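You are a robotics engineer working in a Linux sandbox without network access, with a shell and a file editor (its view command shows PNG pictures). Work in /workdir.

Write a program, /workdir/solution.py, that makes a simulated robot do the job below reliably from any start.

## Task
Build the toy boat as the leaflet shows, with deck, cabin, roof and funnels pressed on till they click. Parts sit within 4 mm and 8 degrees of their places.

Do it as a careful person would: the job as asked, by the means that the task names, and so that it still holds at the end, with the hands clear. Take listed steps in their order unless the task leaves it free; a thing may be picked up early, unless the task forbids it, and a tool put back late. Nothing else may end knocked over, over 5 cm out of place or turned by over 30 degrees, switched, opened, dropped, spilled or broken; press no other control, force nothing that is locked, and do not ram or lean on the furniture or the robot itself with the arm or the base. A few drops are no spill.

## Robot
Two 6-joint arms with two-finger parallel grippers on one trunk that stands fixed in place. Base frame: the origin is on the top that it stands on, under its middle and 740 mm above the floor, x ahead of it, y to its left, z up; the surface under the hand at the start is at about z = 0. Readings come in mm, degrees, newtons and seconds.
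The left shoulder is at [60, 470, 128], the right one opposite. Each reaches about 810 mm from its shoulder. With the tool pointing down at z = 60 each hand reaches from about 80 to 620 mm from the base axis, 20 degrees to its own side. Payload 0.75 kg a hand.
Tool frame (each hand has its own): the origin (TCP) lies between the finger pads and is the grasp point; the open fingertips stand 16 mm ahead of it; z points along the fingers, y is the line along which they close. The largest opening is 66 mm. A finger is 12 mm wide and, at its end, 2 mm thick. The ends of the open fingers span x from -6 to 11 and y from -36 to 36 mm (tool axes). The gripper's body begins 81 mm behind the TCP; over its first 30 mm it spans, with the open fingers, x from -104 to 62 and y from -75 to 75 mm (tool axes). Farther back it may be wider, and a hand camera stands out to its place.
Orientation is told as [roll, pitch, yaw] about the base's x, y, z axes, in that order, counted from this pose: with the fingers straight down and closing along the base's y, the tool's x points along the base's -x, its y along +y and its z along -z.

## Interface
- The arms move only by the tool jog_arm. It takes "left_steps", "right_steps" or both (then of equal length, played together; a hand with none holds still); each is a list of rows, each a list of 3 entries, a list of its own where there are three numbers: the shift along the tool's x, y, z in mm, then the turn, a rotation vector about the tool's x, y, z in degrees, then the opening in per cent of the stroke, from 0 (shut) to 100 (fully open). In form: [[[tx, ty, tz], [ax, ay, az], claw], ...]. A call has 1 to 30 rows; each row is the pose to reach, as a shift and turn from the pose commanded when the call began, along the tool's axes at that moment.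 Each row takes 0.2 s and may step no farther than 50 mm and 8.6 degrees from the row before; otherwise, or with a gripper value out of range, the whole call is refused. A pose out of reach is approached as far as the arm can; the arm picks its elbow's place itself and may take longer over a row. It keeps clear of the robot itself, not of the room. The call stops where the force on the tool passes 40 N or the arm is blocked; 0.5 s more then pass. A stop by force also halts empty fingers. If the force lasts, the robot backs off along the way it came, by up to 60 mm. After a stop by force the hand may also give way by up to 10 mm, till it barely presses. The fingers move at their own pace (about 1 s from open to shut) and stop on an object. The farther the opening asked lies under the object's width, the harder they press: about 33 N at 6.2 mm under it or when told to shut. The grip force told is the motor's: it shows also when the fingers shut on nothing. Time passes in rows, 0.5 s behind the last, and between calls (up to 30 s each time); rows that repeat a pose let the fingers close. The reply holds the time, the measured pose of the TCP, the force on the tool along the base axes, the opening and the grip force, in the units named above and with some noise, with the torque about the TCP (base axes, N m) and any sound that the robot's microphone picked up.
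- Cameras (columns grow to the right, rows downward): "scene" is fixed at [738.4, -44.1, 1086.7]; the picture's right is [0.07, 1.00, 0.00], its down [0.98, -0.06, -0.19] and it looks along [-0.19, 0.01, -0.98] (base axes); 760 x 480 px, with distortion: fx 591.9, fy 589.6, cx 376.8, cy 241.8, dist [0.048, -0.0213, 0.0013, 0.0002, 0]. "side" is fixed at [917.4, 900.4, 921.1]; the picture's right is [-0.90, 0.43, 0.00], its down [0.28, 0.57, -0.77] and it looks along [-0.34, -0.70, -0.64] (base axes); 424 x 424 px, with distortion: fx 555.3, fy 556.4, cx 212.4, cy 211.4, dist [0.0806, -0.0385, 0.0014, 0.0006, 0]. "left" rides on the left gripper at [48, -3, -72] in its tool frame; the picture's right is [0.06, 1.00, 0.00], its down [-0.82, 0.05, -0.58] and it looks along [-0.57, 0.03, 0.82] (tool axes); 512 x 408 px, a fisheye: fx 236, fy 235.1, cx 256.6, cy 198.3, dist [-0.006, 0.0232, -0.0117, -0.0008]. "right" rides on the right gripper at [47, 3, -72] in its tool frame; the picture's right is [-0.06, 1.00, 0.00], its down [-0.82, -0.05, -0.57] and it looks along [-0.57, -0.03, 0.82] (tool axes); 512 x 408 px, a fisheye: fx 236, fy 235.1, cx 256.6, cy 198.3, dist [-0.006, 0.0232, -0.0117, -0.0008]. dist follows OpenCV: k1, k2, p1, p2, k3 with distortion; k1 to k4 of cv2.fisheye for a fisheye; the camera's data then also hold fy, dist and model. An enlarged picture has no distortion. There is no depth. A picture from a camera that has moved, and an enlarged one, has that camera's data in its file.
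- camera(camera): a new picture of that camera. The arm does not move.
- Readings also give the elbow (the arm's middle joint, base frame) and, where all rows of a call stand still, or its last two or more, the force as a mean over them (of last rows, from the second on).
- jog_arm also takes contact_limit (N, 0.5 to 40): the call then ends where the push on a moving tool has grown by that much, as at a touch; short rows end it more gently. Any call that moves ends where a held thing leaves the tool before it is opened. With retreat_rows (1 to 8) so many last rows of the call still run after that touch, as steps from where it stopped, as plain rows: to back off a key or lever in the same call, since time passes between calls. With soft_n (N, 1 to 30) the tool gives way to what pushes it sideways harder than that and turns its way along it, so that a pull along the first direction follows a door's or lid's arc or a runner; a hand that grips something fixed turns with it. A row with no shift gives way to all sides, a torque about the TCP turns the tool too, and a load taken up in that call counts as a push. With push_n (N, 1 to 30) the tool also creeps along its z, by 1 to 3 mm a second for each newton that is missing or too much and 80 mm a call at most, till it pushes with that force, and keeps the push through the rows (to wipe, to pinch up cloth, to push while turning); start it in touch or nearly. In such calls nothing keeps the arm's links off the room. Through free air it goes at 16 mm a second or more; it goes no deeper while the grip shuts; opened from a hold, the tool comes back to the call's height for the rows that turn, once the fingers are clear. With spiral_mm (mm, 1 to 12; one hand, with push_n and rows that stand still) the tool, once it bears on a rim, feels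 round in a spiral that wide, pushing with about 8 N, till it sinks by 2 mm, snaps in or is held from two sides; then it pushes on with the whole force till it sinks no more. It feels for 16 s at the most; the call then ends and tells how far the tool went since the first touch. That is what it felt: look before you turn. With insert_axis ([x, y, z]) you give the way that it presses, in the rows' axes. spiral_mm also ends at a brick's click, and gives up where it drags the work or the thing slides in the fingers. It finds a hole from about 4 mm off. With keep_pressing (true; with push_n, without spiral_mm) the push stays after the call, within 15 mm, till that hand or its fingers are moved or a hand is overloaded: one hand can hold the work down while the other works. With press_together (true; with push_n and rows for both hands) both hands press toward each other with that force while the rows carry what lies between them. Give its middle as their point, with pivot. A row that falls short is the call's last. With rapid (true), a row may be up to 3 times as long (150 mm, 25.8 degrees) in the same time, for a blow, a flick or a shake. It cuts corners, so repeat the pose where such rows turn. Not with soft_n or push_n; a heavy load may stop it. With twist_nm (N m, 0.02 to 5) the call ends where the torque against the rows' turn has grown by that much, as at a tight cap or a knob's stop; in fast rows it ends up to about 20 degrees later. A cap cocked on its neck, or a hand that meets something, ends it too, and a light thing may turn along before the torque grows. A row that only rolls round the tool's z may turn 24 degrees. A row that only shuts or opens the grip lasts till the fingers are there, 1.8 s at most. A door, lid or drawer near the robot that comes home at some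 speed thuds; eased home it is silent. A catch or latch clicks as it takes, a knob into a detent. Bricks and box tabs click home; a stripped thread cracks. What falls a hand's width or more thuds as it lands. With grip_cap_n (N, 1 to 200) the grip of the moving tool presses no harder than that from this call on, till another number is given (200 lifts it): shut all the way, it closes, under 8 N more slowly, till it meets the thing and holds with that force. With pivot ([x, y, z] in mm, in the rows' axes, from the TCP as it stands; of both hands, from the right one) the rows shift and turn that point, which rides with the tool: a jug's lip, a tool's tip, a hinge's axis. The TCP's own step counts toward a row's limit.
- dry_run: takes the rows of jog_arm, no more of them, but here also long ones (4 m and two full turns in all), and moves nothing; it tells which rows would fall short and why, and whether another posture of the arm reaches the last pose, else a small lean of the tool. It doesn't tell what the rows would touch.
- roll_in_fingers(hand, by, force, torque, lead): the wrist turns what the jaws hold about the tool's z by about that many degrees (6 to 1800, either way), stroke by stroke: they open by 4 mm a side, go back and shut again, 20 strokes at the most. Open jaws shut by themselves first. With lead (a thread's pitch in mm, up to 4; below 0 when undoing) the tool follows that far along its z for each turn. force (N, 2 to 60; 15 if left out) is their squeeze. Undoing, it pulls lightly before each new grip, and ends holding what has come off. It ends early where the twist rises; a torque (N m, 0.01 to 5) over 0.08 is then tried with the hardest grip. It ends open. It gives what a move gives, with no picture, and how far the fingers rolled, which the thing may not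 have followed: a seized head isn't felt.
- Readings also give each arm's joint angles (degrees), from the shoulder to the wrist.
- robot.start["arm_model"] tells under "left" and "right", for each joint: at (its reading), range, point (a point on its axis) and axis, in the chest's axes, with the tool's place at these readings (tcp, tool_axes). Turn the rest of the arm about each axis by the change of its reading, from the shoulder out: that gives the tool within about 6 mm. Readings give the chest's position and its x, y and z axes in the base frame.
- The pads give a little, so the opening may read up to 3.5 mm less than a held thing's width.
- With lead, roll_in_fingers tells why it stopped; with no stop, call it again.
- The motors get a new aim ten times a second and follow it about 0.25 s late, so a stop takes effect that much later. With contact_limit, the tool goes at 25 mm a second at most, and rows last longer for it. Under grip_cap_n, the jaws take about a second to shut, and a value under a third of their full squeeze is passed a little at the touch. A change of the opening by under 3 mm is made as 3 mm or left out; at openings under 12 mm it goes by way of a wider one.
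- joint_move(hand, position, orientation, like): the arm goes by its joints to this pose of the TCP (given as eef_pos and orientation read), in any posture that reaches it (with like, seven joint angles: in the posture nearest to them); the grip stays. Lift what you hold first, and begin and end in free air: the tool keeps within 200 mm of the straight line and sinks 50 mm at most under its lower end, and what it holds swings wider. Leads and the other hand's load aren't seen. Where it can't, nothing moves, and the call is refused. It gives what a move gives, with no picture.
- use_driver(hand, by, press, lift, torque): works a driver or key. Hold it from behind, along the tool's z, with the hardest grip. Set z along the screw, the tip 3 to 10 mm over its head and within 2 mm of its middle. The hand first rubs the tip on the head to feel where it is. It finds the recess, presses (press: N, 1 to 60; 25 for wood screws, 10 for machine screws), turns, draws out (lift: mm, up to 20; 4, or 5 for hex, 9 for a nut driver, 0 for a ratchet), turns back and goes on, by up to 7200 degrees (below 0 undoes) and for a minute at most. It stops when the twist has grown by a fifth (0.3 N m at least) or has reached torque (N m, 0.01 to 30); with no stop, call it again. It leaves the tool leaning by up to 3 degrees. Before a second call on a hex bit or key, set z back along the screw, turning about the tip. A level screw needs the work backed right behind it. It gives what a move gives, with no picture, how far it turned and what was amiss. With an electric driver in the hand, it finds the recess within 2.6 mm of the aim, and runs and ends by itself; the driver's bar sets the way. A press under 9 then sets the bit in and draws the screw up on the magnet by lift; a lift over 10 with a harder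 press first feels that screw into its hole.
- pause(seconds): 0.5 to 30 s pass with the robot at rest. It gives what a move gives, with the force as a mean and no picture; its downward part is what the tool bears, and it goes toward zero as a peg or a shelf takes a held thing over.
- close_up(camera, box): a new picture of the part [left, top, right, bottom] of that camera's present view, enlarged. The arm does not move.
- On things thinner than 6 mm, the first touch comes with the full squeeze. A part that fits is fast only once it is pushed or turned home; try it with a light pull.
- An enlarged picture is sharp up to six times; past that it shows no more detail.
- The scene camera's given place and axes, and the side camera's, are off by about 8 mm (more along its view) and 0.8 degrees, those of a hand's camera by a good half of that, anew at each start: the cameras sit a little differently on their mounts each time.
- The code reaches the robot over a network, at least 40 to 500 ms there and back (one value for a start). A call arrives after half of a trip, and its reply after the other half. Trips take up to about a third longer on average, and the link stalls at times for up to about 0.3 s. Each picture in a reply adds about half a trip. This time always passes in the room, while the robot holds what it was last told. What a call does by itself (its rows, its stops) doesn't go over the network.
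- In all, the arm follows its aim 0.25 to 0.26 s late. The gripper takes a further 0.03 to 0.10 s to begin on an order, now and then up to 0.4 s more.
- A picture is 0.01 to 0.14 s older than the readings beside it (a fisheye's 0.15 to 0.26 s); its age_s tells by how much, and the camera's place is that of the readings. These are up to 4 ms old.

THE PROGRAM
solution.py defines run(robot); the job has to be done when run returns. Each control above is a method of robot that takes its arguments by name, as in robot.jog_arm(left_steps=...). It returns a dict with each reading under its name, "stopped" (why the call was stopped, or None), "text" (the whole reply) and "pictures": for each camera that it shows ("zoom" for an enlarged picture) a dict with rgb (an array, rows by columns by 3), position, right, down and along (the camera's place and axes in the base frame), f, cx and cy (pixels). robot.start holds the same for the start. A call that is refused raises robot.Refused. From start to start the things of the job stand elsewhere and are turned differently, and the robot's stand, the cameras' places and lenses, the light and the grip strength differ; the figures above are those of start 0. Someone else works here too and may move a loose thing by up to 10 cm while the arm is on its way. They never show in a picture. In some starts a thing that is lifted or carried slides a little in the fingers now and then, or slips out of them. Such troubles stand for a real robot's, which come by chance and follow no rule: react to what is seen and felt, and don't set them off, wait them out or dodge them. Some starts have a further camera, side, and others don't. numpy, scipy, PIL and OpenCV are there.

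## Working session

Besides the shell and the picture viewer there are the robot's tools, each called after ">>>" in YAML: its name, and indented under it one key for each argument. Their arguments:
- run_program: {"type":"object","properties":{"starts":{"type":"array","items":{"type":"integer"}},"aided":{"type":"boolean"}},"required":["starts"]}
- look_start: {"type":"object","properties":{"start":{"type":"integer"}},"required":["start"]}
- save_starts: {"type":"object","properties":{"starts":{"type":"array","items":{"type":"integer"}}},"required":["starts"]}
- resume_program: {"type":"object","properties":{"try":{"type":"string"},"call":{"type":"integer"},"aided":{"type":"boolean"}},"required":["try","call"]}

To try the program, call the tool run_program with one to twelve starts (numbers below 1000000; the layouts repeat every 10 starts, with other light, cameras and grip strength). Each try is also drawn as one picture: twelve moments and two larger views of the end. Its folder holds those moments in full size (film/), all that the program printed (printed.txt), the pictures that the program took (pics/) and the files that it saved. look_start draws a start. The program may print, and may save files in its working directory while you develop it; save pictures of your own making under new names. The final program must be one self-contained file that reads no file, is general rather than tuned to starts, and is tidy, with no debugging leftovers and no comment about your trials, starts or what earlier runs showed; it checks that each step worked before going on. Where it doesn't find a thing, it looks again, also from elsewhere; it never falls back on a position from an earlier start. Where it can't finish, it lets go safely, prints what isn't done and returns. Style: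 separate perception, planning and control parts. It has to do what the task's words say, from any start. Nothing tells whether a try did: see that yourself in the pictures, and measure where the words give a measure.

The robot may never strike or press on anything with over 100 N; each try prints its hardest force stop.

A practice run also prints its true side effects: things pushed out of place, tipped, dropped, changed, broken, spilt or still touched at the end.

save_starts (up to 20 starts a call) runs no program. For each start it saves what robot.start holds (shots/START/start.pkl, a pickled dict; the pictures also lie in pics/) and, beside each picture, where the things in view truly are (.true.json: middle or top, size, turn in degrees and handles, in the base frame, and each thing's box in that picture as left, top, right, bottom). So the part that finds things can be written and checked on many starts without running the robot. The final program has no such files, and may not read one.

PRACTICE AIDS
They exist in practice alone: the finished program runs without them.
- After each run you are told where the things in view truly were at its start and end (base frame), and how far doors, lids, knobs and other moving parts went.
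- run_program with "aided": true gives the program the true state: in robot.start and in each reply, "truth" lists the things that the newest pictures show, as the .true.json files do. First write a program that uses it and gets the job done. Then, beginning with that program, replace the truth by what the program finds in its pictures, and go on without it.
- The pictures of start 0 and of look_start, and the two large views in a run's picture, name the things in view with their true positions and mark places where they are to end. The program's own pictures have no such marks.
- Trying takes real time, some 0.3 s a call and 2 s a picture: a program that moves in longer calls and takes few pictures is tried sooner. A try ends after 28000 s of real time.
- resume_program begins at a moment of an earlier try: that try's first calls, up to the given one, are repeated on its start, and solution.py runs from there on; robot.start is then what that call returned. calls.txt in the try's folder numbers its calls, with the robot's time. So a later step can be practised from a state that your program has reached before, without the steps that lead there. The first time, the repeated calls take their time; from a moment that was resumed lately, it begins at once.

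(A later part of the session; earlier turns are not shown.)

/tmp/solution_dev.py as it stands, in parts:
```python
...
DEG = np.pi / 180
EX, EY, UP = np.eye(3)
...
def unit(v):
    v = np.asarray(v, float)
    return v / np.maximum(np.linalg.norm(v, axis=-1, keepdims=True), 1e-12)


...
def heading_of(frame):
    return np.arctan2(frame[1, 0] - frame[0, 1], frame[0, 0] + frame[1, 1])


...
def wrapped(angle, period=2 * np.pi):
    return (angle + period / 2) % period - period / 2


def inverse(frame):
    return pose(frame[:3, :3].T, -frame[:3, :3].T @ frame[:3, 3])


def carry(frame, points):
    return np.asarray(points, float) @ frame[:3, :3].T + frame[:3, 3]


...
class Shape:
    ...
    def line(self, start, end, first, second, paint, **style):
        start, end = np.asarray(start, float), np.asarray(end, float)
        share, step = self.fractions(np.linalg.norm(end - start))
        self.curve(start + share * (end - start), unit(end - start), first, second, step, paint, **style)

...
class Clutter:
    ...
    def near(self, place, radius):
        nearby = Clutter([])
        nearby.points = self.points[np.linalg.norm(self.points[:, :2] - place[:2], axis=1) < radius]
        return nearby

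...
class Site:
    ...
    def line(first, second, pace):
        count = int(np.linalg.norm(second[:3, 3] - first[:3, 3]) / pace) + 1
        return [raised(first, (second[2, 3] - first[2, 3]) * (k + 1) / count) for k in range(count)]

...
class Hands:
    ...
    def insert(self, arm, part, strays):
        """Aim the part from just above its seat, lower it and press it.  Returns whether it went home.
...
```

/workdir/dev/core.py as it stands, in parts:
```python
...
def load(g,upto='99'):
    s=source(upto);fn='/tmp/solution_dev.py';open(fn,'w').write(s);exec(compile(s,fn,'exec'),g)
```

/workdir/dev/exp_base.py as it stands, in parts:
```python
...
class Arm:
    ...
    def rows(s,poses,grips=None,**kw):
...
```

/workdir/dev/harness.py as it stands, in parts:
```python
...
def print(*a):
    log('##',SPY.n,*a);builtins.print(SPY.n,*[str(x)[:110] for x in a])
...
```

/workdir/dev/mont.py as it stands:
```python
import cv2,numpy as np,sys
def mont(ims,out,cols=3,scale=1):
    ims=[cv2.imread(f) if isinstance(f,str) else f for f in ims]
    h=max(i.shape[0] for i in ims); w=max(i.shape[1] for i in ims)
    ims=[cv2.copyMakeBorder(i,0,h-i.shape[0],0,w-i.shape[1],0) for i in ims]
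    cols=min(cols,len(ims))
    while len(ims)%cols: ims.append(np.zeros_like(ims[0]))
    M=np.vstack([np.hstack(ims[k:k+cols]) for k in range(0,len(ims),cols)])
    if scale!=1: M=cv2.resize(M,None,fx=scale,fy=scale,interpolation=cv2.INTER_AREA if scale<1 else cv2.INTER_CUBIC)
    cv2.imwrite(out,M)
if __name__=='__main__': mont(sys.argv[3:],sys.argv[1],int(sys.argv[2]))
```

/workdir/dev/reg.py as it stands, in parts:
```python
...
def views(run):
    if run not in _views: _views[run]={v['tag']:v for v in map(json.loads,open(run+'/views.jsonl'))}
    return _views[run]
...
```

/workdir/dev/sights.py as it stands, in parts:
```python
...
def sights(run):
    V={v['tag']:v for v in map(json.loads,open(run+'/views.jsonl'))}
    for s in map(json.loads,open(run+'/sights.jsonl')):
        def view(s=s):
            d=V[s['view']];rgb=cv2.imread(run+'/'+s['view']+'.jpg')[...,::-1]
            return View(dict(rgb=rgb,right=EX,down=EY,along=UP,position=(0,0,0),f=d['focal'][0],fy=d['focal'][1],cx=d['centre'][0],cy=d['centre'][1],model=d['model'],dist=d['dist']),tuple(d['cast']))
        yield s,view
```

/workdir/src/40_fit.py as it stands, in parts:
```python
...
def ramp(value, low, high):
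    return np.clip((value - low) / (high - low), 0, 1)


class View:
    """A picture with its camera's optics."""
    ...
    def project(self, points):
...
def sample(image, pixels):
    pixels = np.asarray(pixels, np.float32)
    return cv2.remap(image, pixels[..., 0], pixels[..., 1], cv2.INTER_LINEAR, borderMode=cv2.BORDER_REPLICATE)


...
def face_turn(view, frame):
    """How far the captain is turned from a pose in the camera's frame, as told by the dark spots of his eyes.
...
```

```bash
cd /workdir && cat src/60_plan.py src/70_arm.py
```

```text
# ======================================================================================
# Planning: room for the hand and the arm, grasps and routes
# ======================================================================================

PINCH = np.array([2.7, 0, 10.5])
TIP_AHEAD = 16.0
SPAN_LIMIT = 592.0
BEAM_BEND = 11.3 * DEG
TILTS = np.array([-30, -20, -10, 0, 10, 15, 20, 25, 30, 35, 40, 45]) * DEG


def tool_pose(place, heading, tilt):
    """The hand with its pinch at a place; a positive tilt points the fingers along the heading."""
    return pose(turn(UP * heading) @ turn(-EY * tilt) @ FINGERS_DOWN, place) @ shift(*-PINCH)


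def hand_solids(opening):
    """Boxes in the tool's frame: back z, front z, and x and y limits at the back and the front."""
    h = opening / 2
    return np.array([[-40, TIP_AHEAD, -23, 19, h, h + 26, -2.2, 7.7, h, h + 2],
                     [-40, TIP_AHEAD, -23, 19, -h - 26, -h, -2.2, 7.7, -h - 2, -h],
                     [-60, -40, -30, 25, h, h + 32, -23, 19, h, h + 26],
                     [-60, -40, -30, 25, -h - 32, -h, -23, 19, -h - 26, -h],
                     [-80, -60] + [-30, 26, -h - 32, h + 32] * 2,
                     [-100, -79] + [-32, 32, -76, 76] * 2,
                     [-100, -62] + [30, 64, -15, 15] * 2,
                     [-145, -81] + [-112, -30, -25, 25] * 2,
                     [-215, -95] + [-35, 35, -40, 40] * 2], float)


def solid_corners(solids):
    return solids[:, [(2 + 4 * end + i, 4 + 4 * end + j, end) for end in (0, 1) for i in (0, 1) for j in (0, 1)]]


def solid_gaps(solids, points, most=17.0):
    """How near the points come to each solid, up to a most."""
    corners, near = solid_corners(solids), True
    for values, low, high in zip(points.T.astype(np.float32), corners.min(1).T - most, corners.max(1).T + most):
        near = near & (values > np.float32(low)[:, None]) & (values < np.float32(high)[:, None])
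    solid, point = np.divmod(np.flatnonzero(near), len(points) or 1)
    (x, y, z), rows = points[point].T, solids[solid].T
    share = np.clip((z - rows[0]) / (rows[1] - rows[0]), 0, 1)
    x0, x1, y0, y1 = rows[2:6] + share * (rows[6:] - rows[2:6])
    squares = sum(np.maximum(np.maximum(low - v, v - high), 0) ** 2 for v, low, high in ((x, x0, x1), (y, y0, y1), (z, *rows[:2])))
    return np.sqrt([squares[solid == k].min(initial=most ** 2) for k in range(len(solids))])


def leaflet_gap(points):
    """How far points are from the wedge between the shoulders that is left to the leaflet."""
    x, y, z = np.moveaxis(points, -1, 0)
    outside = np.maximum([145 - x, np.abs(y - 113) - 259, z - 268], 0)
    return np.maximum(np.linalg.norm(outside, axis=0), (x - 318) * 0.882 + z * 0.47)


def swing_of(linkage, tool):
    """The bearing of the wrist from the shoulder, and the hand's heading counted from it."""
    out = tool[:3, 3] - linkage.lengths[2] * tool[:3, 2] - linkage.shoulder
    bearing = np.arctan2(out[1], out[0])
    return bearing, wrapped(np.arctan2(-tool[0, 1], tool[1, 1]) - bearing)


def arm_margin(linkage, tool):
    """The least of what is left of the arm's reach, of its wrist's bend and of its links' room over the leaflet."""
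    upper, fore, hand = linkage.lengths
    wrist = tool[:3, 3] - hand * tool[:3, 2]
    out = wrist - linkage.shoulder
    span, level = np.linalg.norm(out), unit(out * (1, 1, 0))
    if not 280 < span < SPAN_LIMIT:
        return min(SPAN_LIMIT - span, span - 280)
    rise = np.arcsin(out[2] / span) + np.arccos((upper ** 2 + span ** 2 - fore ** 2) / (2 * upper * span))
    elbow = linkage.shoulder + upper * (np.cos(rise) * level + np.sin(rise) * UP)
    beam = np.cos(rise + BEAM_BEND) * level + np.sin(rise + BEAM_BEND) * UP
    forearm, aside = (wrist - elbow) / fore, np.array([-level[1], level[0], 0])
    ahead, across, under = np.array([forearm, aside, forearm[2] * level - (forearm @ level) * UP]) @ tool[:3, 2]
    return min(SPAN_LIMIT - span, 600 * (ahead + 0.5), 600 * (under + 0.6 * abs(across) - 0.17),
               3 * (leaflet_gap(linkage.shoulder + np.arange(100, 300, 8)[:, None] * beam).min() - 23),
               leaflet_gap(np.linspace(elbow, wrist, 8)).min() - 45)


class Clutter:
    """The things that stand about, as points."""

    def __init__(self, placed):
        self.points = np.vstack([np.zeros((0, 3))] + [carry(frame, thing.cloud()) for thing, frame in placed])

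    def near(self, place, radius):
        nearby = Clutter([])
        nearby.points = self.points[np.linalg.norm(self.points[:, :2] - place[:2], axis=1) < radius]
        return nearby

    def gaps(self, tool, solids, leeway=0.0):
        """How near each solid comes to the parts or the leaflet, and, but for the fingers, the trays."""
        corners = carry(tool, solid_corners(solids))
        gaps = np.minimum(solid_gaps(solids, carry(inverse(tool), self.points)), leaflet_gap(corners).min(1) + 3 * leeway)
        gaps[2:] = np.minimum(gaps[2:], corners[2:, :, 2].min(1) - 18)
        return gaps


class Stance:
    """A way for the hand to be at a hold: its pose in the part's frame, its opening and its cost."""

    def __init__(self, hold, grasp, opening, cost):
        self.hold, self.grasp, self.opening, self.cost = hold, grasp, opening, cost


def grasp_pose(pinch, heading, tilt, floor):
    """The hand at a pinch, drawn back as far as keeps the fingertips off the floor."""
    grasp = tool_pose(pinch, heading, tilt)
    lowest = carry(grasp, [(-2.2, 0, TIP_AHEAD), (7.7, 0, TIP_AHEAD)])[:, 2].min()
    return grasp @ shift(0, 0, -max(0, floor + 0.3 - lowest) / np.cos(tilt))


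class Site:
    """A part at a pose among other things, where a hand is to come down from `lift` above."""

    def __init__(self, part, frame, others, lift, leeway=0.0):
        self.frame, self.lift, self.leeway = frame, lift, leeway
        self.clutter, self.stances = Clutter(others + [(part, frame)]).near(frame[:3, 3], 230), {}

    def strain(self, arm, grasp):
        """The cost of a grasp to the arm; infinite if it cannot reach."""
        tool = self.frame @ grasp
        reach, swing = arm_margin(arm.linkage, tool), abs(swing_of(arm.linkage, tool)[1])
        if reach > -2 * self.leeway:
            reach = min(reach, arm_margin(arm.linkage, raised(tool, self.lift)))
        if swing > (150 + 3 * self.leeway) * DEG or reach <= -2 * self.leeway:
            return np.inf
        return max(0, 30 - reach) / 3 + swing / (25 * DEG) + max(0, 135 * DEG - lean_of(tool)) / DEG

    def stance(self, hold, grasp):
        """The stance with that grasp; its cost is infinite if there is no room for the hand."""
        if grasp.tobytes() not in self.stances:
            for spare in (14, 10, 6):
                opening = min(hold.width + spare, STROKE)
                gaps = np.min([self.clutter.gaps(raised(self.frame @ grasp, height), hand_solids(opening), self.leeway)
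                               for height in (0, 15, 35)], axis=0)
                fingers, body = gaps[:2].min(), gaps[2:].min()
                cramped, fits = body < 4 - self.leeway, fingers > min(spare / 2 - 1, 3) - self.leeway / 2
                if cramped or fits:
                    break
            cost = max(0, 16 - body) + 2 * max(0, 6 - fingers) + (14 - spare) / 2
            self.stances[grasp.tobytes()] = Stance(hold, grasp, opening, cost if fits and not cramped else np.inf)
        return self.stances[grasp.tobytes()]


def plan_leg(arms, part, holds, start, goals, others, good=0.0, leeway=0.0):
    """The arm and the stance with which to take a part at `start`, and which of the goals for; or None.

    `others` lists the other things with their poses.  A cost under `good` is good enough; the
    leeway cuts down the room that the hand and the arm keep.
    """
    here, theres = Site(part, start, others, 45, leeway), [Site(part, goal, others, part.depth + 20, leeway) for goal in goals]
    options = []
    for arm, hold, tilt in itertools.product(arms, holds, TILTS):
        turns = np.zeros(1) if hold.pinch[:2].any() else part.turns
        steps = np.round(turns * len(hold.headings) / (2 * np.pi)).astype(int)
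        grasps = [grasp_pose(hold.pinch, heading, tilt, part.foot) for heading in hold.headings]
        takes = np.array([here.strain(arm, grasp) for grasp in grasps])
        takes += abs(tilt - 8 * DEG) / (3 * DEG) + 10 * (hold in part.handles)
        for there in theres if np.isfinite(takes).any() else []:
            puts = [there.strain(arm, grasp) for grasp in grasps]
            options += [(takes[k] + puts[j], arm, hold, grasps[k], there, grasps[j])
                        for k in range(len(grasps)) for j in (k + steps) % len(grasps)]
    best, least = None, np.inf
    for strain, arm, hold, take, there, put in sorted(options, key=lambda option: option[0]):
        if strain >= least or least < good:
            break
        cost = strain + here.stance(hold, take).cost
        if cost < least and cost + there.stance(hold, put).cost < least:
            best, least = (arm, here.stance(hold, take), there.frame), cost + there.stance(hold, put).cost
    return best


def plan_put(arm, goal, others):
    """The turn on its goal and the stance with which to put down the part that an arm holds, or None."""
    part = arm.held
    site, best, least = Site(part, goal, others, part.depth + 20, 3.0), None, np.inf
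    for spin in (upright((0, 0, 0), angle) for angle in part.turns):
        grasp = spin @ inverse(part.local)
        strain = site.strain(arm, grasp)
        if strain < least and strain + site.stance(arm.hold, grasp).cost < least:
            best, least = (spin, site.stance(arm.hold, grasp)), strain + site.stance(arm.hold, grasp).cost
    return best


def room_round(places, others):
    """How far each place is from the nearest outline of these things, as seen from above."""
    rings = [cv2.convexHull(carry(frame, thing.cloud())[:, :2].astype(np.float32)) for thing, frame in others]
    return np.array([min((-cv2.pointPolygonTest(ring, place[:2], True) for ring in rings), default=np.inf)
                     for place in places])


def free_spots(part, arms, others):
    """Poses for a part on a tray or between the trays, with room round them, the handiest for these arms first."""
    places = grid((350, 620, -440, 340), 10)
    rims = room_round(places, [other for other in others if not isinstance(other[0], Part)])
    room = np.minimum(room_round(places, [other for other in others if isinstance(other[0], Part)]), np.abs(rims))
    room = np.minimum(room - np.linalg.norm(part.cloud()[:, :2], axis=1).max(), 30)
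    places[rims < 0, 2] = TRAY_FLOOR
    cost = np.max([np.linalg.norm(places - arm.linkage.shoulder, axis=1) for arm in arms], axis=0) - 3 * room
    cost += 2 * np.maximum(385 - places[:, 0], 0) + 100 * (rims < 0)
    cost[(room < 8) | (rims > 0) & (np.abs(places[:, 1] + 60) > 200)] = np.inf
    for _ in range(16):
        best = cost.argmin()
        if np.isinf(cost[best]):
            return
        out = places[best] - arms[0].linkage.shoulder
        for heading in [heading_of(part.pose)] + [np.arctan2(out[1], out[0]) + handy for handy in part.handy]:
            yield upright(places[best] - part.foot * UP, heading)
        cost[np.linalg.norm(places - places[best], axis=1) < 25] = np.inf


def lookouts(arms, place, others):
    """Up to two poses, each with its arm, from which a hand's camera sees a place from different sides."""
    clutter, options, chosen = Clutter(others), [], []
    for arm, heading, height in itertools.product(arms, ANY_WAY, (150, 180)):
        tool = tool_pose(np.r_[place, height] - 120 * turn(UP * heading) @ EX, heading, -15 * DEG)
        swing = abs(swing_of(arm.linkage, tool)[1])
        if swing < 100 * DEG and arm_margin(arm.linkage, tool) > 10 and clutter.gaps(tool, hand_solids(STROKE)).min() > 16:
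            options.append((swing + height, heading, arm, tool))
    for _, heading, arm, tool in sorted(options, key=lambda option: option[0]):
        if len(chosen) < 2 and all(abs(wrapped(heading - other)) > 40 * DEG for other in chosen):
            chosen.append(heading)
            yield arm, tool


def glide(linkage, start, goal, share):
    """A pose part of the way between two, turning the way that the wrist's limits allow."""
    change = sum(swing_of(linkage, goal)) - sum(swing_of(linkage, start))
    rest = turn_vector(start[:3, :3].T @ turn(-UP * change) @ goal[:3, :3])
    return pose(turn(UP * change * share) @ start[:3, :3] @ turn(rest * share),
                start[:3, 3] + share * (goal[:3, 3] - start[:3, 3]))


def plan_route(linkage, start, goal, solids, clutter):
    """Poses a row apart: up, across as low as there is room, and down."""
    def line(first, second, pace):
        count = int(np.linalg.norm(second[:3, 3] - first[:3, 3]) / pace) + 1
        return [raised(first, (second[2, 3] - first[2, 3]) * (k + 1) / count) for k in range(count)]

    swing = sum(swing_of(linkage, goal)) - sum(swing_of(linkage, start))
    turning = abs(swing) + np.linalg.norm(turn_vector(start[:3, :3].T @ turn(-UP * swing) @ goal[:3, :3]))
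    count = int(max(np.linalg.norm(goal[:3, 3] - start[:3, 3]) / 25, turning / (7 * DEG))) + 2
    best, least = None, np.inf
    for height in min(start[2, 3], goal[2, 3]) + np.array([0, 20, 40, 60, 85, 110, 140]):
        first, last = (raised(end, max(0, height - end[2, 3])) for end in (start, goal))
        for inward in (0, 30, 60, 100):
            if height + inward / 2 > least:
                break
            across = [glide(linkage, first, last, k / count) for k in range(count + 1)]
            for k, row in enumerate(across):
                row[:2, 3] += inward * np.sin(np.pi * k / count) * unit(linkage.shoulder[:2] - row[:2, 3])
            cost = height + inward / 2 + 30 * sum(max(0, -arm_margin(linkage, row)) for row in across)
            for row in across if cost < least else []:
                cost += 30 * max(0, 16 - clutter.near(row[:3, 3], 200).gaps(row, solids).min())
            if cost < least:
                best, least = line(start, first, 20) + across[1:] + line(last, goal, 20), cost
    return best


# ======================================================================================
# Control: one arm with soft, sticky joints
# ======================================================================================

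STROKE = 66.0
SHOULDER = 1
SAG = np.array([0, -1.36, -0.46, 0, 0, 0]) * DEG
SLIDING = np.array([0.13, 1.13, 0.42, 0.1, 0.2, 0.15]) * DEG
STICKING = np.array([0.2, 1.36, 0.55, 0.3, 0.42, 0.3]) * DEG
LOAD_SLOPE, USUAL_ANGLE = np.array([0, 0.55, 0, 0, 0, 0]), 30 * DEG
STIFFNESS = np.array([230, 200, 230, 40, 105, 8]) * 1000.0
CREEP_TIME = 27.0
HAND_PLAY = spread(0.35, 0.12)


class Trouble(Exception):
    """A step did not work out."""


def read_pose(reply, side):
    rotation = Rotation.from_euler("xyz", reply[side + "_orientation"], degrees=True).as_matrix()
    return pose(rotation @ FINGERS_DOWN, reply[side + "_eef_pos"])


class Arm:
    """Moves the true hand, as the filter knows it, by leading each joint by its sag and friction."""

    def __init__(self, robot, side, world):
        start = robot.start
        self.robot, self.side, self.world = robot, side, world
        chest = pose(np.array(start["chest axes"], float).T, start["chest position"])
        self.linkage = Linkage(side + " arm", start["arm_model"][side], chest)
        world.put(self.linkage, None, np.eye(4), np.diag(np.array([0.7, 0.7, 1, 1.3, 1.6, 2.5]) * DEG) ** 2)
        self.hand = world.put(Body(side + " hand"), self.linkage, np.eye(4), HAND_PLAY)
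        self.camera, self.held, self.hold, self.adrift = None, None, None, True
        self.take(start)
        self.command, self.opening, self.sag = self.linkage.reading, STROKE, SAG.copy()

    def take(self, reply):
        self.angles = reply[self.side + "_joint angles"]
        self.linkage.take(read_pose(reply, self.side), np.radians(self.angles)[Linkage.TURNING])
        self.width, self.force = reply[self.side + "_grip_width"], np.array(reply[self.side + "_wrist_force"], float)
        if self.held and any(sound in str(reply.get("heard")) for sound in ("snap", "click")):
            self.held.clicked = self.held.clicks and np.linalg.norm(self.held.miss()[:3]) < 6

    def load(self, change=0.0):
        """The factor on each joint's sag and friction: the shoulder bears more the farther it reaches out."""
        return 1 + LOAD_SLOPE * (self.linkage.joints + change - USUAL_ANGLE)

    def allowance(self, friction=0.0, change=0.0):
        """The lead that makes up for the sag and that friction, after that change of the joints."""
        return self.load(change) * (self.sag + friction)

    def engage(self):
        """Command a pose outright, so that the command is known from here on."""
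        self.command, self.adrift = self.linkage.moved(self.allowance()), False
        angles = Rotation.from_matrix(self.command[:3, :3] @ FINGERS_DOWN).as_euler("xyz", degrees=True)
        self.take(self.robot.joint_move(hand=self.side, position=self.command[:3, 3].tolist(),
                                        orientation=angles.tolist(), like=self.angles))

    def send(self, commands, opening=None):
        """Play commanded poses as rows."""
        self.opening = self.opening if opening is None else float(np.clip(opening, 0, STROKE))
        rows, last = [], self.command
        for command in commands:
            step = twist_between(last, command)
            count = int(max(np.linalg.norm(step[:3]) / 48, np.linalg.norm(step[3:]) / (8.3 * DEG))) + 1
            rows += [twisted(last, step * (k + 1) / count) for k in range(count)]
            last = command
        for batch in np.array_split(rows, len(rows) // 22 + 1):
            steps = [twist_between(self.command, row) for row in batch]
            steps = [[s[:3].tolist(), np.degrees(s[3:]).tolist(), 100 * self.opening / STROKE] for s in steps]
            before, reply = self.linkage.joints, self.robot.jog_arm(**{self.side + "_steps": steps})
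            self.take(reply)
            self.world.fade(self.hand, np.exp(-np.linalg.norm(self.linkage.joints - before) / (25 * DEG)), HAND_PLAY)
            self.command = self.linkage.reading if reply["stopped"] else batch[-1]
            if reply["stopped"]:
                self.adrift = True
                raise Trouble(f"the {self.side} arm was {reply['stopped'].split(';')[0]}")
            if self.held and not self.hold.fills(min(self.width, self.hold.width)):
                raise Trouble(f"the {self.held.name} has slipped")

    def grip(self, opening):
        """Open or shut the fingers, with the arm at ease."""
        self.send([self.command], opening)

    def lead(self):
        """How far each joint's command lies ahead of the joint."""
        linkage = self.linkage
        aim = linkage.forward(linkage.joints)[0] @ inverse(linkage.reading) @ self.command
        return linkage.solve(aim, linkage.joints) - linkage.joints

    def change_for(self, target, change=np.zeros(6)):
        """The change of the joints that brings the true hand to the target."""
        linkage = self.linkage
        aim = linkage.forward(linkage.joints)[0] @ inverse(linkage.reading) @ target @ inverse(self.hand.local)
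        return linkage.solve(aim, linkage.joints + linkage.offsets + change) - linkage.joints - linkage.offsets

    def lead_for(self, force):
        """The lead with which the pinch pushes on something with a force told in the base frame."""
        force = force @ self.hand.pose[:3, :3]
        return self.linkage.slope.T @ np.r_[force, np.cross(PINCH, force)] / STIFFNESS

    def follow(self, targets, opening=None, push=0.0):
        """Move the true hand through poses a row apart; at the last, push down with so many newtons."""
        changes = [np.zeros(6)]
        for target in targets:
            changes.append(self.change_for(target, changes[-1]))
        ways = np.tanh(np.diff(changes, axis=0) / (0.05 * DEG))
        changes.append(changes[-1])
        leads = [self.allowance(SLIDING * way, change) for way, change in zip((ways[0], *ways, ways[-1]), changes)]
        leads[-1] = leads[-1] + self.lead_for(-UP * push)
        before = self.linkage.joints
        self.send([self.linkage.moved(change + lead) for change, lead in zip(changes, leads)], opening)
        if not (push or self.adrift):
            sliding = (np.abs(self.linkage.joints - before) > 0.7 * DEG) & (np.abs(ways[-1]) > 0.9)
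            surprise = np.clip(self.lead() - leads[-1], -0.6 * STICKING, 0.6 * STICKING)
            self.sag += np.array([0.1, 0.25, 0.4, 0.2, 0.2, 0.1]) * sliding * surprise

    def rise(self, height):
        self.go(raised(self.hand.pose, height), 8)

    def go(self, target, pace=25.0, **options):
        """Move the true hand along a straight line, `pace` mm a row."""
        start = self.hand.pose
        step = twist_between(start, target)
        count = int(max(np.linalg.norm(step[:3]) / pace, np.linalg.norm(step[3:]) / (6 * DEG))) + 1
        self.follow([twisted(start, step * (k + 1) / count) for k in range(count)], **options)

    def arc(self, tip):
        """The twist of a frame that rides on the hand, as the shoulder alone raises it by 1 mm; and that turn."""
        twist = twist_map(inverse(tip)) @ self.linkage.slope[:, SHOULDER]
        rise = (self.hand.pose @ tip)[2, :3] @ twist[:3]
        return twist / rise, np.eye(6)[SHOULDER] / rise

    def dip(self, tip, depth):
        """Lower the hand by the shoulder alone, so that no other joint's friction makes it stray."""
        change = -depth * self.arc(tip)[1]
        shares = np.minimum(np.arange(int(depth) + 3) / depth, 1)
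        self.send([self.linkage.moved(self.allowance(SLIDING * np.sign(change)) + share * change) for share in shares])

    def press(self, force, rows=4):
        """Push straight down where the hand is, rising to that force over the rows."""
        down = np.linalg.solve(self.linkage.slope, np.r_[-UP @ self.hand.pose[:3, :3], 0, 0, 0])
        lead = self.allowance(SLIDING * np.tanh(down / (0.05 * DEG)))
        self.send([self.linkage.moved(lead + self.lead_for(-UP * force * min(1, (k + 1) / rows))) for k in range(rows + 2)])

    def ease(self):
        """Stop pushing."""
        self.send([self.linkage.moved(self.allowance())])

    def trim(self, tip, target, tolerance, tries=3):
        """Bring an upright frame that rides on the hand to a target, within tolerances along its axes.

        Height is counted along the shoulder's arc.  A joint that breaks free jumps by about a
        millimetre, so the last of the way is crept.
        """
        height = np.eye(6)[2]
        weights = (np.eye(6) - np.outer(self.arc(tip)[0] - height, height)) / tolerance[:, None]
        for _ in range(tries):
            miss = weights @ twist_between(self.hand.pose @ tip, target)
            if np.abs(miss).max() <= 1:
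                return True
            slope = weights @ twist_map(inverse(tip)) @ self.linkage.slope
            leads, seconds = creep_plan(slope, miss)
            if seconds < 14:
                self.send([self.linkage.moved(self.allowance(leads))] * int(np.clip(5 * seconds - 5, 1, 21)))
            else:
                change = sparse_change(slope, miss)
                stickier = np.clip(np.sign(change) * (self.lead() / self.load() - self.sag) - STICKING, 0, 0.3 * DEG)
                lead = np.maximum(np.abs(change) / self.load() + SLIDING, 1.05 * STICKING) + stickier
                self.send([self.linkage.moved(self.allowance(np.sign(change) * lead))] * 2)
        return False


def creep_plan(slope, miss):
    """The leads, within the joints' friction, that soonest make up the miss, and how long that takes."""
    rates = 0.75 * STICKING / CREEP_TIME
    for seconds in (1.5, 2.2, 3.3, 5, 7, 10, 13, 20):
        shares = lsq_linear(np.vstack([slope * rates * seconds, 0.1 * np.eye(6)]), np.r_[miss, np.zeros(6)], (-1, 1)).x
        if np.abs(slope @ (shares * rates * seconds) - miss).max() < 0.7:
            break
    return shares * rates * CREEP_TIME, seconds


def sparse_change(slope, miss):
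    """The joint change that leaves the least miss, when each joint that jumps has its price."""
    best, least = np.zeros(6), np.inf
    for chosen in range(1, 64):
        moving = [k for k in range(6) if chosen >> k & 1]
        part = slope[:, moving]
        change = np.linalg.solve(part.T @ part + np.eye(len(moving)) / (2 * DEG) ** 2, part.T @ miss)
        scatter = np.linalg.norm(part * (STICKING - SLIDING)[moving], axis=0)
        cost = np.sum((part @ change - miss) ** 2) + np.sum(scatter ** 2) / 4
        if cost < least:
            best, least = np.zeros(6), cost
            best[moving] = change
    return best
```

```bash
cd /workdir && cat dev/core.py | head -40; cat > dev/faces.py <<'E'
"""collect captain sightings with true yaw -> /tmp/faces.pkl"""
import sys,json,glob,pickle;sys.path.insert(0,'/workdir/dev')
import numpy as np
out=[]
for run in sorted(glob.glob('runs/0[23]*')):
    try: S=[json.loads(l) for l in open(run+'/sights.jsonl') if '"body": "captain"' in l];T=[json.loads(l) for l in open(run+'/truth.jsonl')];V={v['tag']:v for v in map(json.loads,open(run+'/views.jsonl'))}
    except Exception as e: continue
    T={t[0]:t[3] for t in T};last={}
    for s in S:
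        if s['cam'] not in('left','right') or s['match']<0.55 or s['view'] not in V: continue
        t=[x for x in T.get(s['n'],[]) if 'captain' in x['name']]
        if not t or t[0]['tilt']>10: continue
        last[s['n']]=dict(run=run,n=s['n'],view=V[s['view']],frame=np.array(s['frame']),campose=np.array(s['campose']),held=s['held'],yaw=t[0]['yaw'],centre=t[0]['centre'],cam=s['cam'])
    out+=last.values()
pickle.dump(out,open('/tmp/faces.pkl','wb'));print(len(out),sum(o['held'] for o in out),len({o['run'] for o in out}))
E
python dev/faces.py
```

```text
import re,json,os,glob,pickle,sys
W='/workdir/'
def params():
    t=open(W+'src/30_models.tpl').read()
    P={k:float(v) for k,v in re.findall(r'<(\w+)=(-?[\d.]+)>',t)}
    if os.path.exists(W+'src/params.json'): P.update({k:v for k,v in json.load(open(W+'src/params.json')).items() if k in P})
    return P
def models_src(P=None,nd=None):
    P=P or params()
    fmt=(lambda k,v:repr(float(v))) if nd is None else (lambda k,v:'%g'%round(v,3 if '_s' in k and abs(v)<1.01 and k[-2:] in('sx','sy') else nd))
    return re.sub(r'<(\w+)(=-?[\d.]+)?>',lambda m:fmt(m.group(1),P[m.group(1)]),open(W+'src/30_models.tpl').read())
def source(upto='99',nd=None):
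    out=''
    for f in sorted(glob.glob(W+'src/[0-9]*')):
        if os.path.basename(f)[:2]>upto: continue
        out+=models_src(nd=nd) if f.endswith('.tpl') else open(f).read()
    return out
def load(g,upto='99'):
    s=source(upto);fn='/tmp/solution_dev.py';open(fn,'w').write(s);exec(compile(s,fn,'exec'),g)
304 114 36
```

```bash
cd /workdir && cat > dev/t_face.py <<'E'
import sys,pickle;sys.path.insert(0,'/workdir/dev')
import core;core.load(globals(),'40')
from mont import mont
F=pickle.load(open('/tmp/faces.pkl','rb'))
def view_of(o):
    v=o['view'];rgb=cv2.imread(o['run']+'/'+v['tag']+'.jpg')[...,::-1]
    return View(dict(rgb=rgb,right=[1,0,0],down=[0,1,0],along=[0,0,1],position=[0,0,0],f=v['focal'][0],fy=v['focal'][1],cx=v['centre'][0],cy=v['centre'][1],model=v['model'],dist=v['dist']),v['cast'])
for o in F:
    o['true']=wrapped(o['yaw']*DEG-heading_of(o['campose']@o['frame']))/DEG
    o['res']=o['view']['focal'][0]/np.linalg.norm(o['frame'][:3,3])
    eye=inverse(o['frame'])[:3,3]-[0,0,32];o['az']=np.arctan2(eye[1],eye[0])/DEG;o['el']=np.arcsin(unit(eye)[2])/DEG
    o['off']=wrapped((o['true']-91-o['az'])*DEG)/DEG
if __name__=='__main__':
    ims=[];rows=[]
    for o in F:
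        if o['res']<4: continue
        v=view_of(o);old=face_turn(v,o['frame'])/DEG;o['old']=old
        rows.append((o['held'],abs(wrapped((old-o['true'])*DEG))/DEG,o['off'],o['el'],o['res']))
        A=(o['az']+np.linspace(-100,100,200))*DEG;Z=np.linspace(38,26,60)
        pts=np.stack([7.7*np.cos(A)[None]+0*Z[:,None],7.7*np.sin(A)[None]+0*Z[:,None],Z[:,None]+0*A[None]],-1)
        im=sample(v.rgb,v.project(carry(o['frame'],pts)));im=np.clip(im/np.percentile(im[20:40,50:150].max(2),80)*170,0,255).astype(np.uint8)[...,::-1].copy()
        for e in(-23,23): x=int(100+o['off']+e);cv2.line(im,(x,54),(x,60),(0,255,0),1)
        cv2.putText(im,'%s %d e%d'%(o['run'][-2:],o['n'],wrapped((old-o['true'])*DEG)/DEG),(2,10),0,.35,(0,0,255),1);o['im']=im
    mont([o['im'] for o in F if 'im' in o and not o['held']][:160],'/tmp/a.jpg',8);mont([o['im'] for o in F if 'im' in o and o['held']],'/tmp/b.jpg',8)
    R=np.array(rows,float);print(len(R),np.percentile(R[:,3],[0,10,50,90,100]),np.percentile(R[:,4],[0,10,50,90,100]))
    print(np.sort(R[R[:,0]==0,1]).round()[-30:])
E
python dev/t_face.py
```

```text
264 [21.47482165 28.14288822 41.65159572 53.77907606 86.1650807 ] [ 5.59414243  6.02526515  6.83464536  9.23042856 10.10322636]
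[  2.   2.   2.   2.   2.   2.   2.   2.   2.   2.   2.   2.   2.   2.
   2.   2.   2.   2.   2.   2.   2.   2.  21.  21.  21.  42.  43.  46.
 104. 106.]
```

View /tmp/a.jpg

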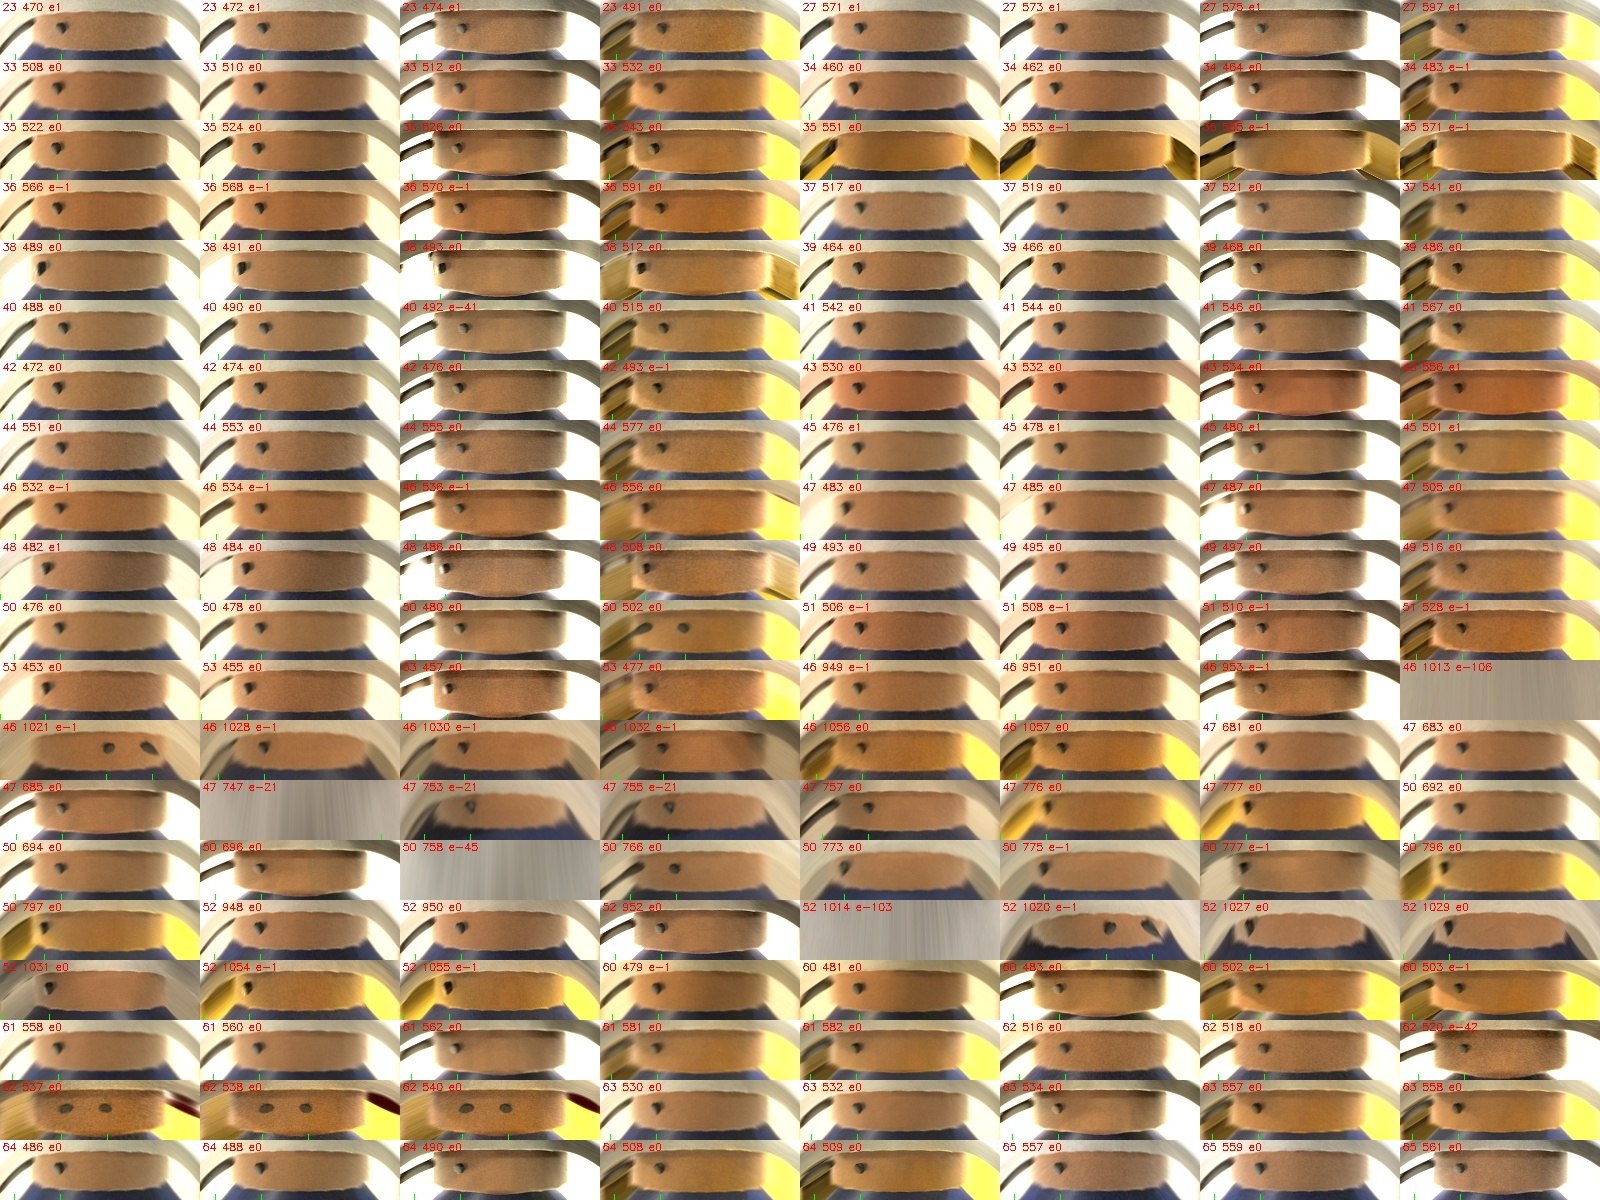

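View /tmp/b.jpg

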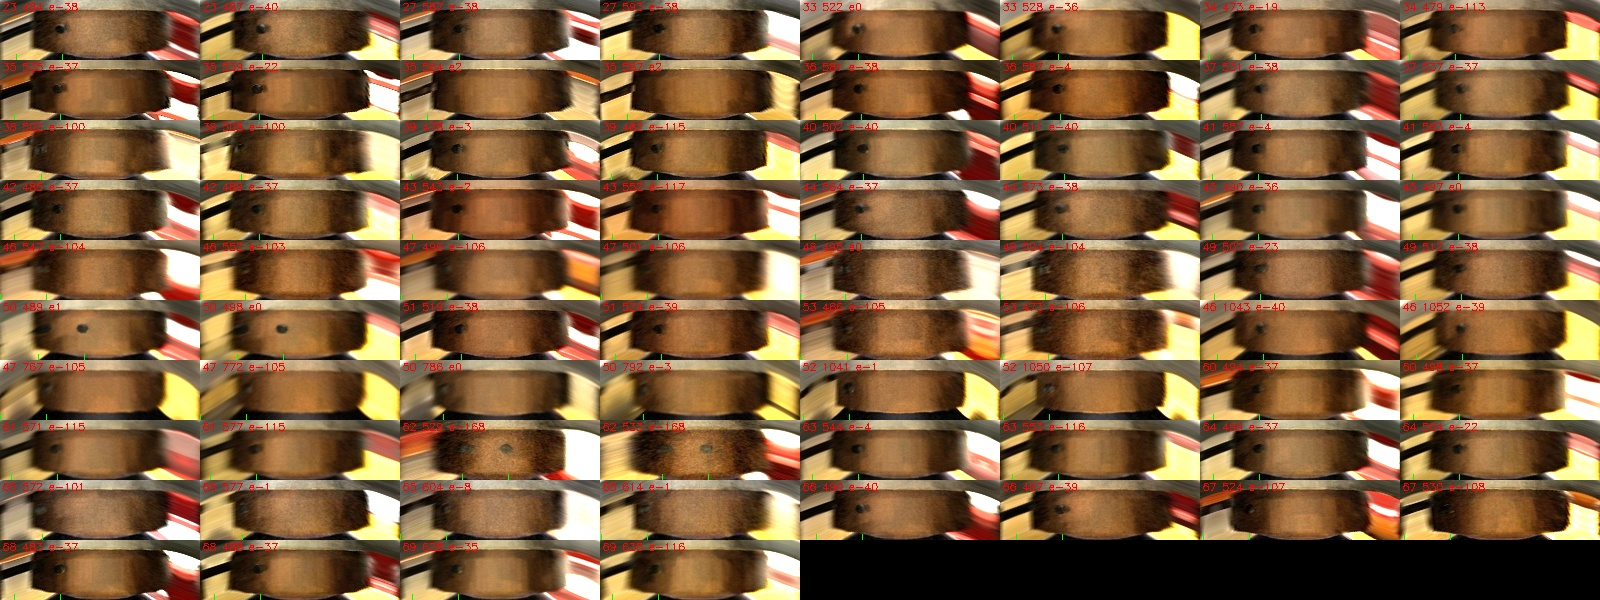

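```bash
cd /workdir && cat > dev/t_face2.py <<'E'
import sys;sys.path.insert(0,'/workdir/dev')
import t_face;from t_face import *
def face_scores(view,frame):
    angles = np.arange(180) * 2 * DEG
    out = np.c_[np.cos(angles + DEG), np.sin(angles + DEG), 0 * angles]
    points = carry(frame, 7.7 * out + UP * np.arange(28, 34, 0.5)[:, None, None])
    facing = -(unit(points[8]) * (out @ frame[:3, :3].T)).sum(1)
    red, green, blue = np.moveaxis(sample(view.rgb, view.project(points)), -1, 0)
    skin = np.maximum(cv2.blur(red / np.exp(view.cast[0]) - green, (3, 2)), 0) + 1
    spots = skin[6:]
    round_ = np.min([np.roll(spots, 6, 1), np.roll(spots, -6, 1), skin[1:-5]], axis=0)
    seen = ((round_ - spots) / np.maximum(round_, 0.3 * np.median(skin[:, facing > 0.4]))).max(0) if (facing>0.4).any() else 0*facing
    votes = (np.maximum(seen, 0) - 0.35) * ramp(facing, 0.1, 0.4)
    return angles,np.roll(votes, 34) + np.roll(votes, 57),seen,facing
if __name__=='__main__':
    rows=[]
    for o in F:
        if o['res']<4: continue
        v=view_of(o);a,s,seen,facing=face_scores(v,o['frame']);k=int(round(o['true']/2))%180
        err=wrapped(a[s.argmax()]-o['true']*DEG)/DEG;far=np.abs(wrapped(a-o['true']*DEG))>10*DEG
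        eyes=[(k-34)%180,(k-57)%180];near=np.zeros(180,bool)
        for e in eyes: near[(e+np.arange(-7,8))%180]=True
        e=max(eyes,key=lambda e:facing[e])
        rows.append((o['held'],err,s.max(),s[~far].max(),s[far].max(),facing[e],seen[(e+np.arange(-2,3))%180].max(),(seen*ramp(facing,.1,.4))[~near].max()))
        if not o['held'] and (abs(err)>4 or s.max()<0.15): print(o['run'],o['n'],'off %.0f el %.0f'%(o['off'],o['el']),np.round(rows[-1],2))
    R=np.array(rows,float);np.set_printoptions(suppress=True,precision=2,linewidth=160)
    for h in(0,1):
        r=R[R[:,0]==h];print('held',h,len(r));print(np.percentile(r,[0,5,25,50,75,95,100],axis=0))
E
python dev/t_face2.py
```

```text
runs/026_start35 551 off -92 el 52 [ 0.    0.05  0.07  0.07 -0.    0.17  0.73  0.04]
runs/026_start35 553 off -96 el 48 [0.   0.06 0.05 0.05 0.   0.15 0.69 0.03]
runs/026_start35 555 off -95 el 36 [ 0.    2.08  0.09  0.09 -0.    0.19  0.63  0.11]
runs/026_start35 571 off -95 el 41 [0.   0.23 0.07 0.07 0.   0.17 0.64 0.06]
runs/032_start46 1013 off -167 el 86 [   0.   -106.18   -0.     -0.     -0.     -0.13   -0.     -0.  ]
runs/032_start47 747 off 105 el 84 [  0.   -21.23  -0.    -0.    -0.    -0.07  -0.    -0.  ]
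runs/032_start47 776 off -76 el 54 [ 0.    0.67  0.14  0.14 -0.    0.29  0.57  0.05]
runs/032_start50 758 off 153 el 85 [  0.   -45.91  -0.    -0.    -0.    -0.12  -0.    -0.  ]
runs/032_start50 796 off -79 el 48 [ 0.    1.95  0.15  0.15 -0.    0.32  0.54  0.08]
runs/032_start52 1014 off -177 el 85 [   0.   -103.66   -0.     -0.     -0.     -0.16   -0.     -0.  ]
runs/032_start52 1027 off -73 el 63 [ 0.0000e+00  1.6425e+02 -0.0000e+00 -9.0000e-02 -0.0000e+00  2.4000e-01
  0.0000e+00  0.0000e+00]
runs/036_start65 581 off -80 el 43 [ 0.    0.38  0.14  0.14 -0.    0.35  0.54  0.09]
held 0 188
[[   0.   -106.18    0.     -0.09    0.     -0.16    0.      0.  ]
 [   0.     -3.75    0.14    0.14    0.      0.27    0.57    0.  ]
 [   0.     -2.09    0.32    0.32    0.      0.39    0.7     0.01]
 [   0.     -1.26    0.4     0.4     0.06    0.45    0.77    0.04]
 [   0.     -0.15    0.47    0.47    0.13    0.53    0.83    0.08]
 [   0.      0.67    0.54    0.54    0.19    0.61    0.88    0.12]
 [   0.    164.25    0.77    0.77    0.44    0.8     0.92    0.17]]
held 1 76
[[   1.   -163.9     0.     -0.02    0.      0.21    0.2     0.15]
 [   1.     -6.15    0.06    0.06   -0.      0.38    0.41    0.18]
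 [   1.     -4.01    0.22    0.22    0.03    0.49    0.57    0.24]
 [   1.     -3.03    0.33    0.33    0.1     0.6     0.67    0.32]
 [   1.     -2.27    0.38    0.38    0.16    0.63    0.73    0.4 ]
 [   1.     -1.11    0.49    0.49    0.27    0.69    0.83    0.51]
 [   1.    162.2     0.79    0.79    0.44    0.9     0.89    0.54]]
```

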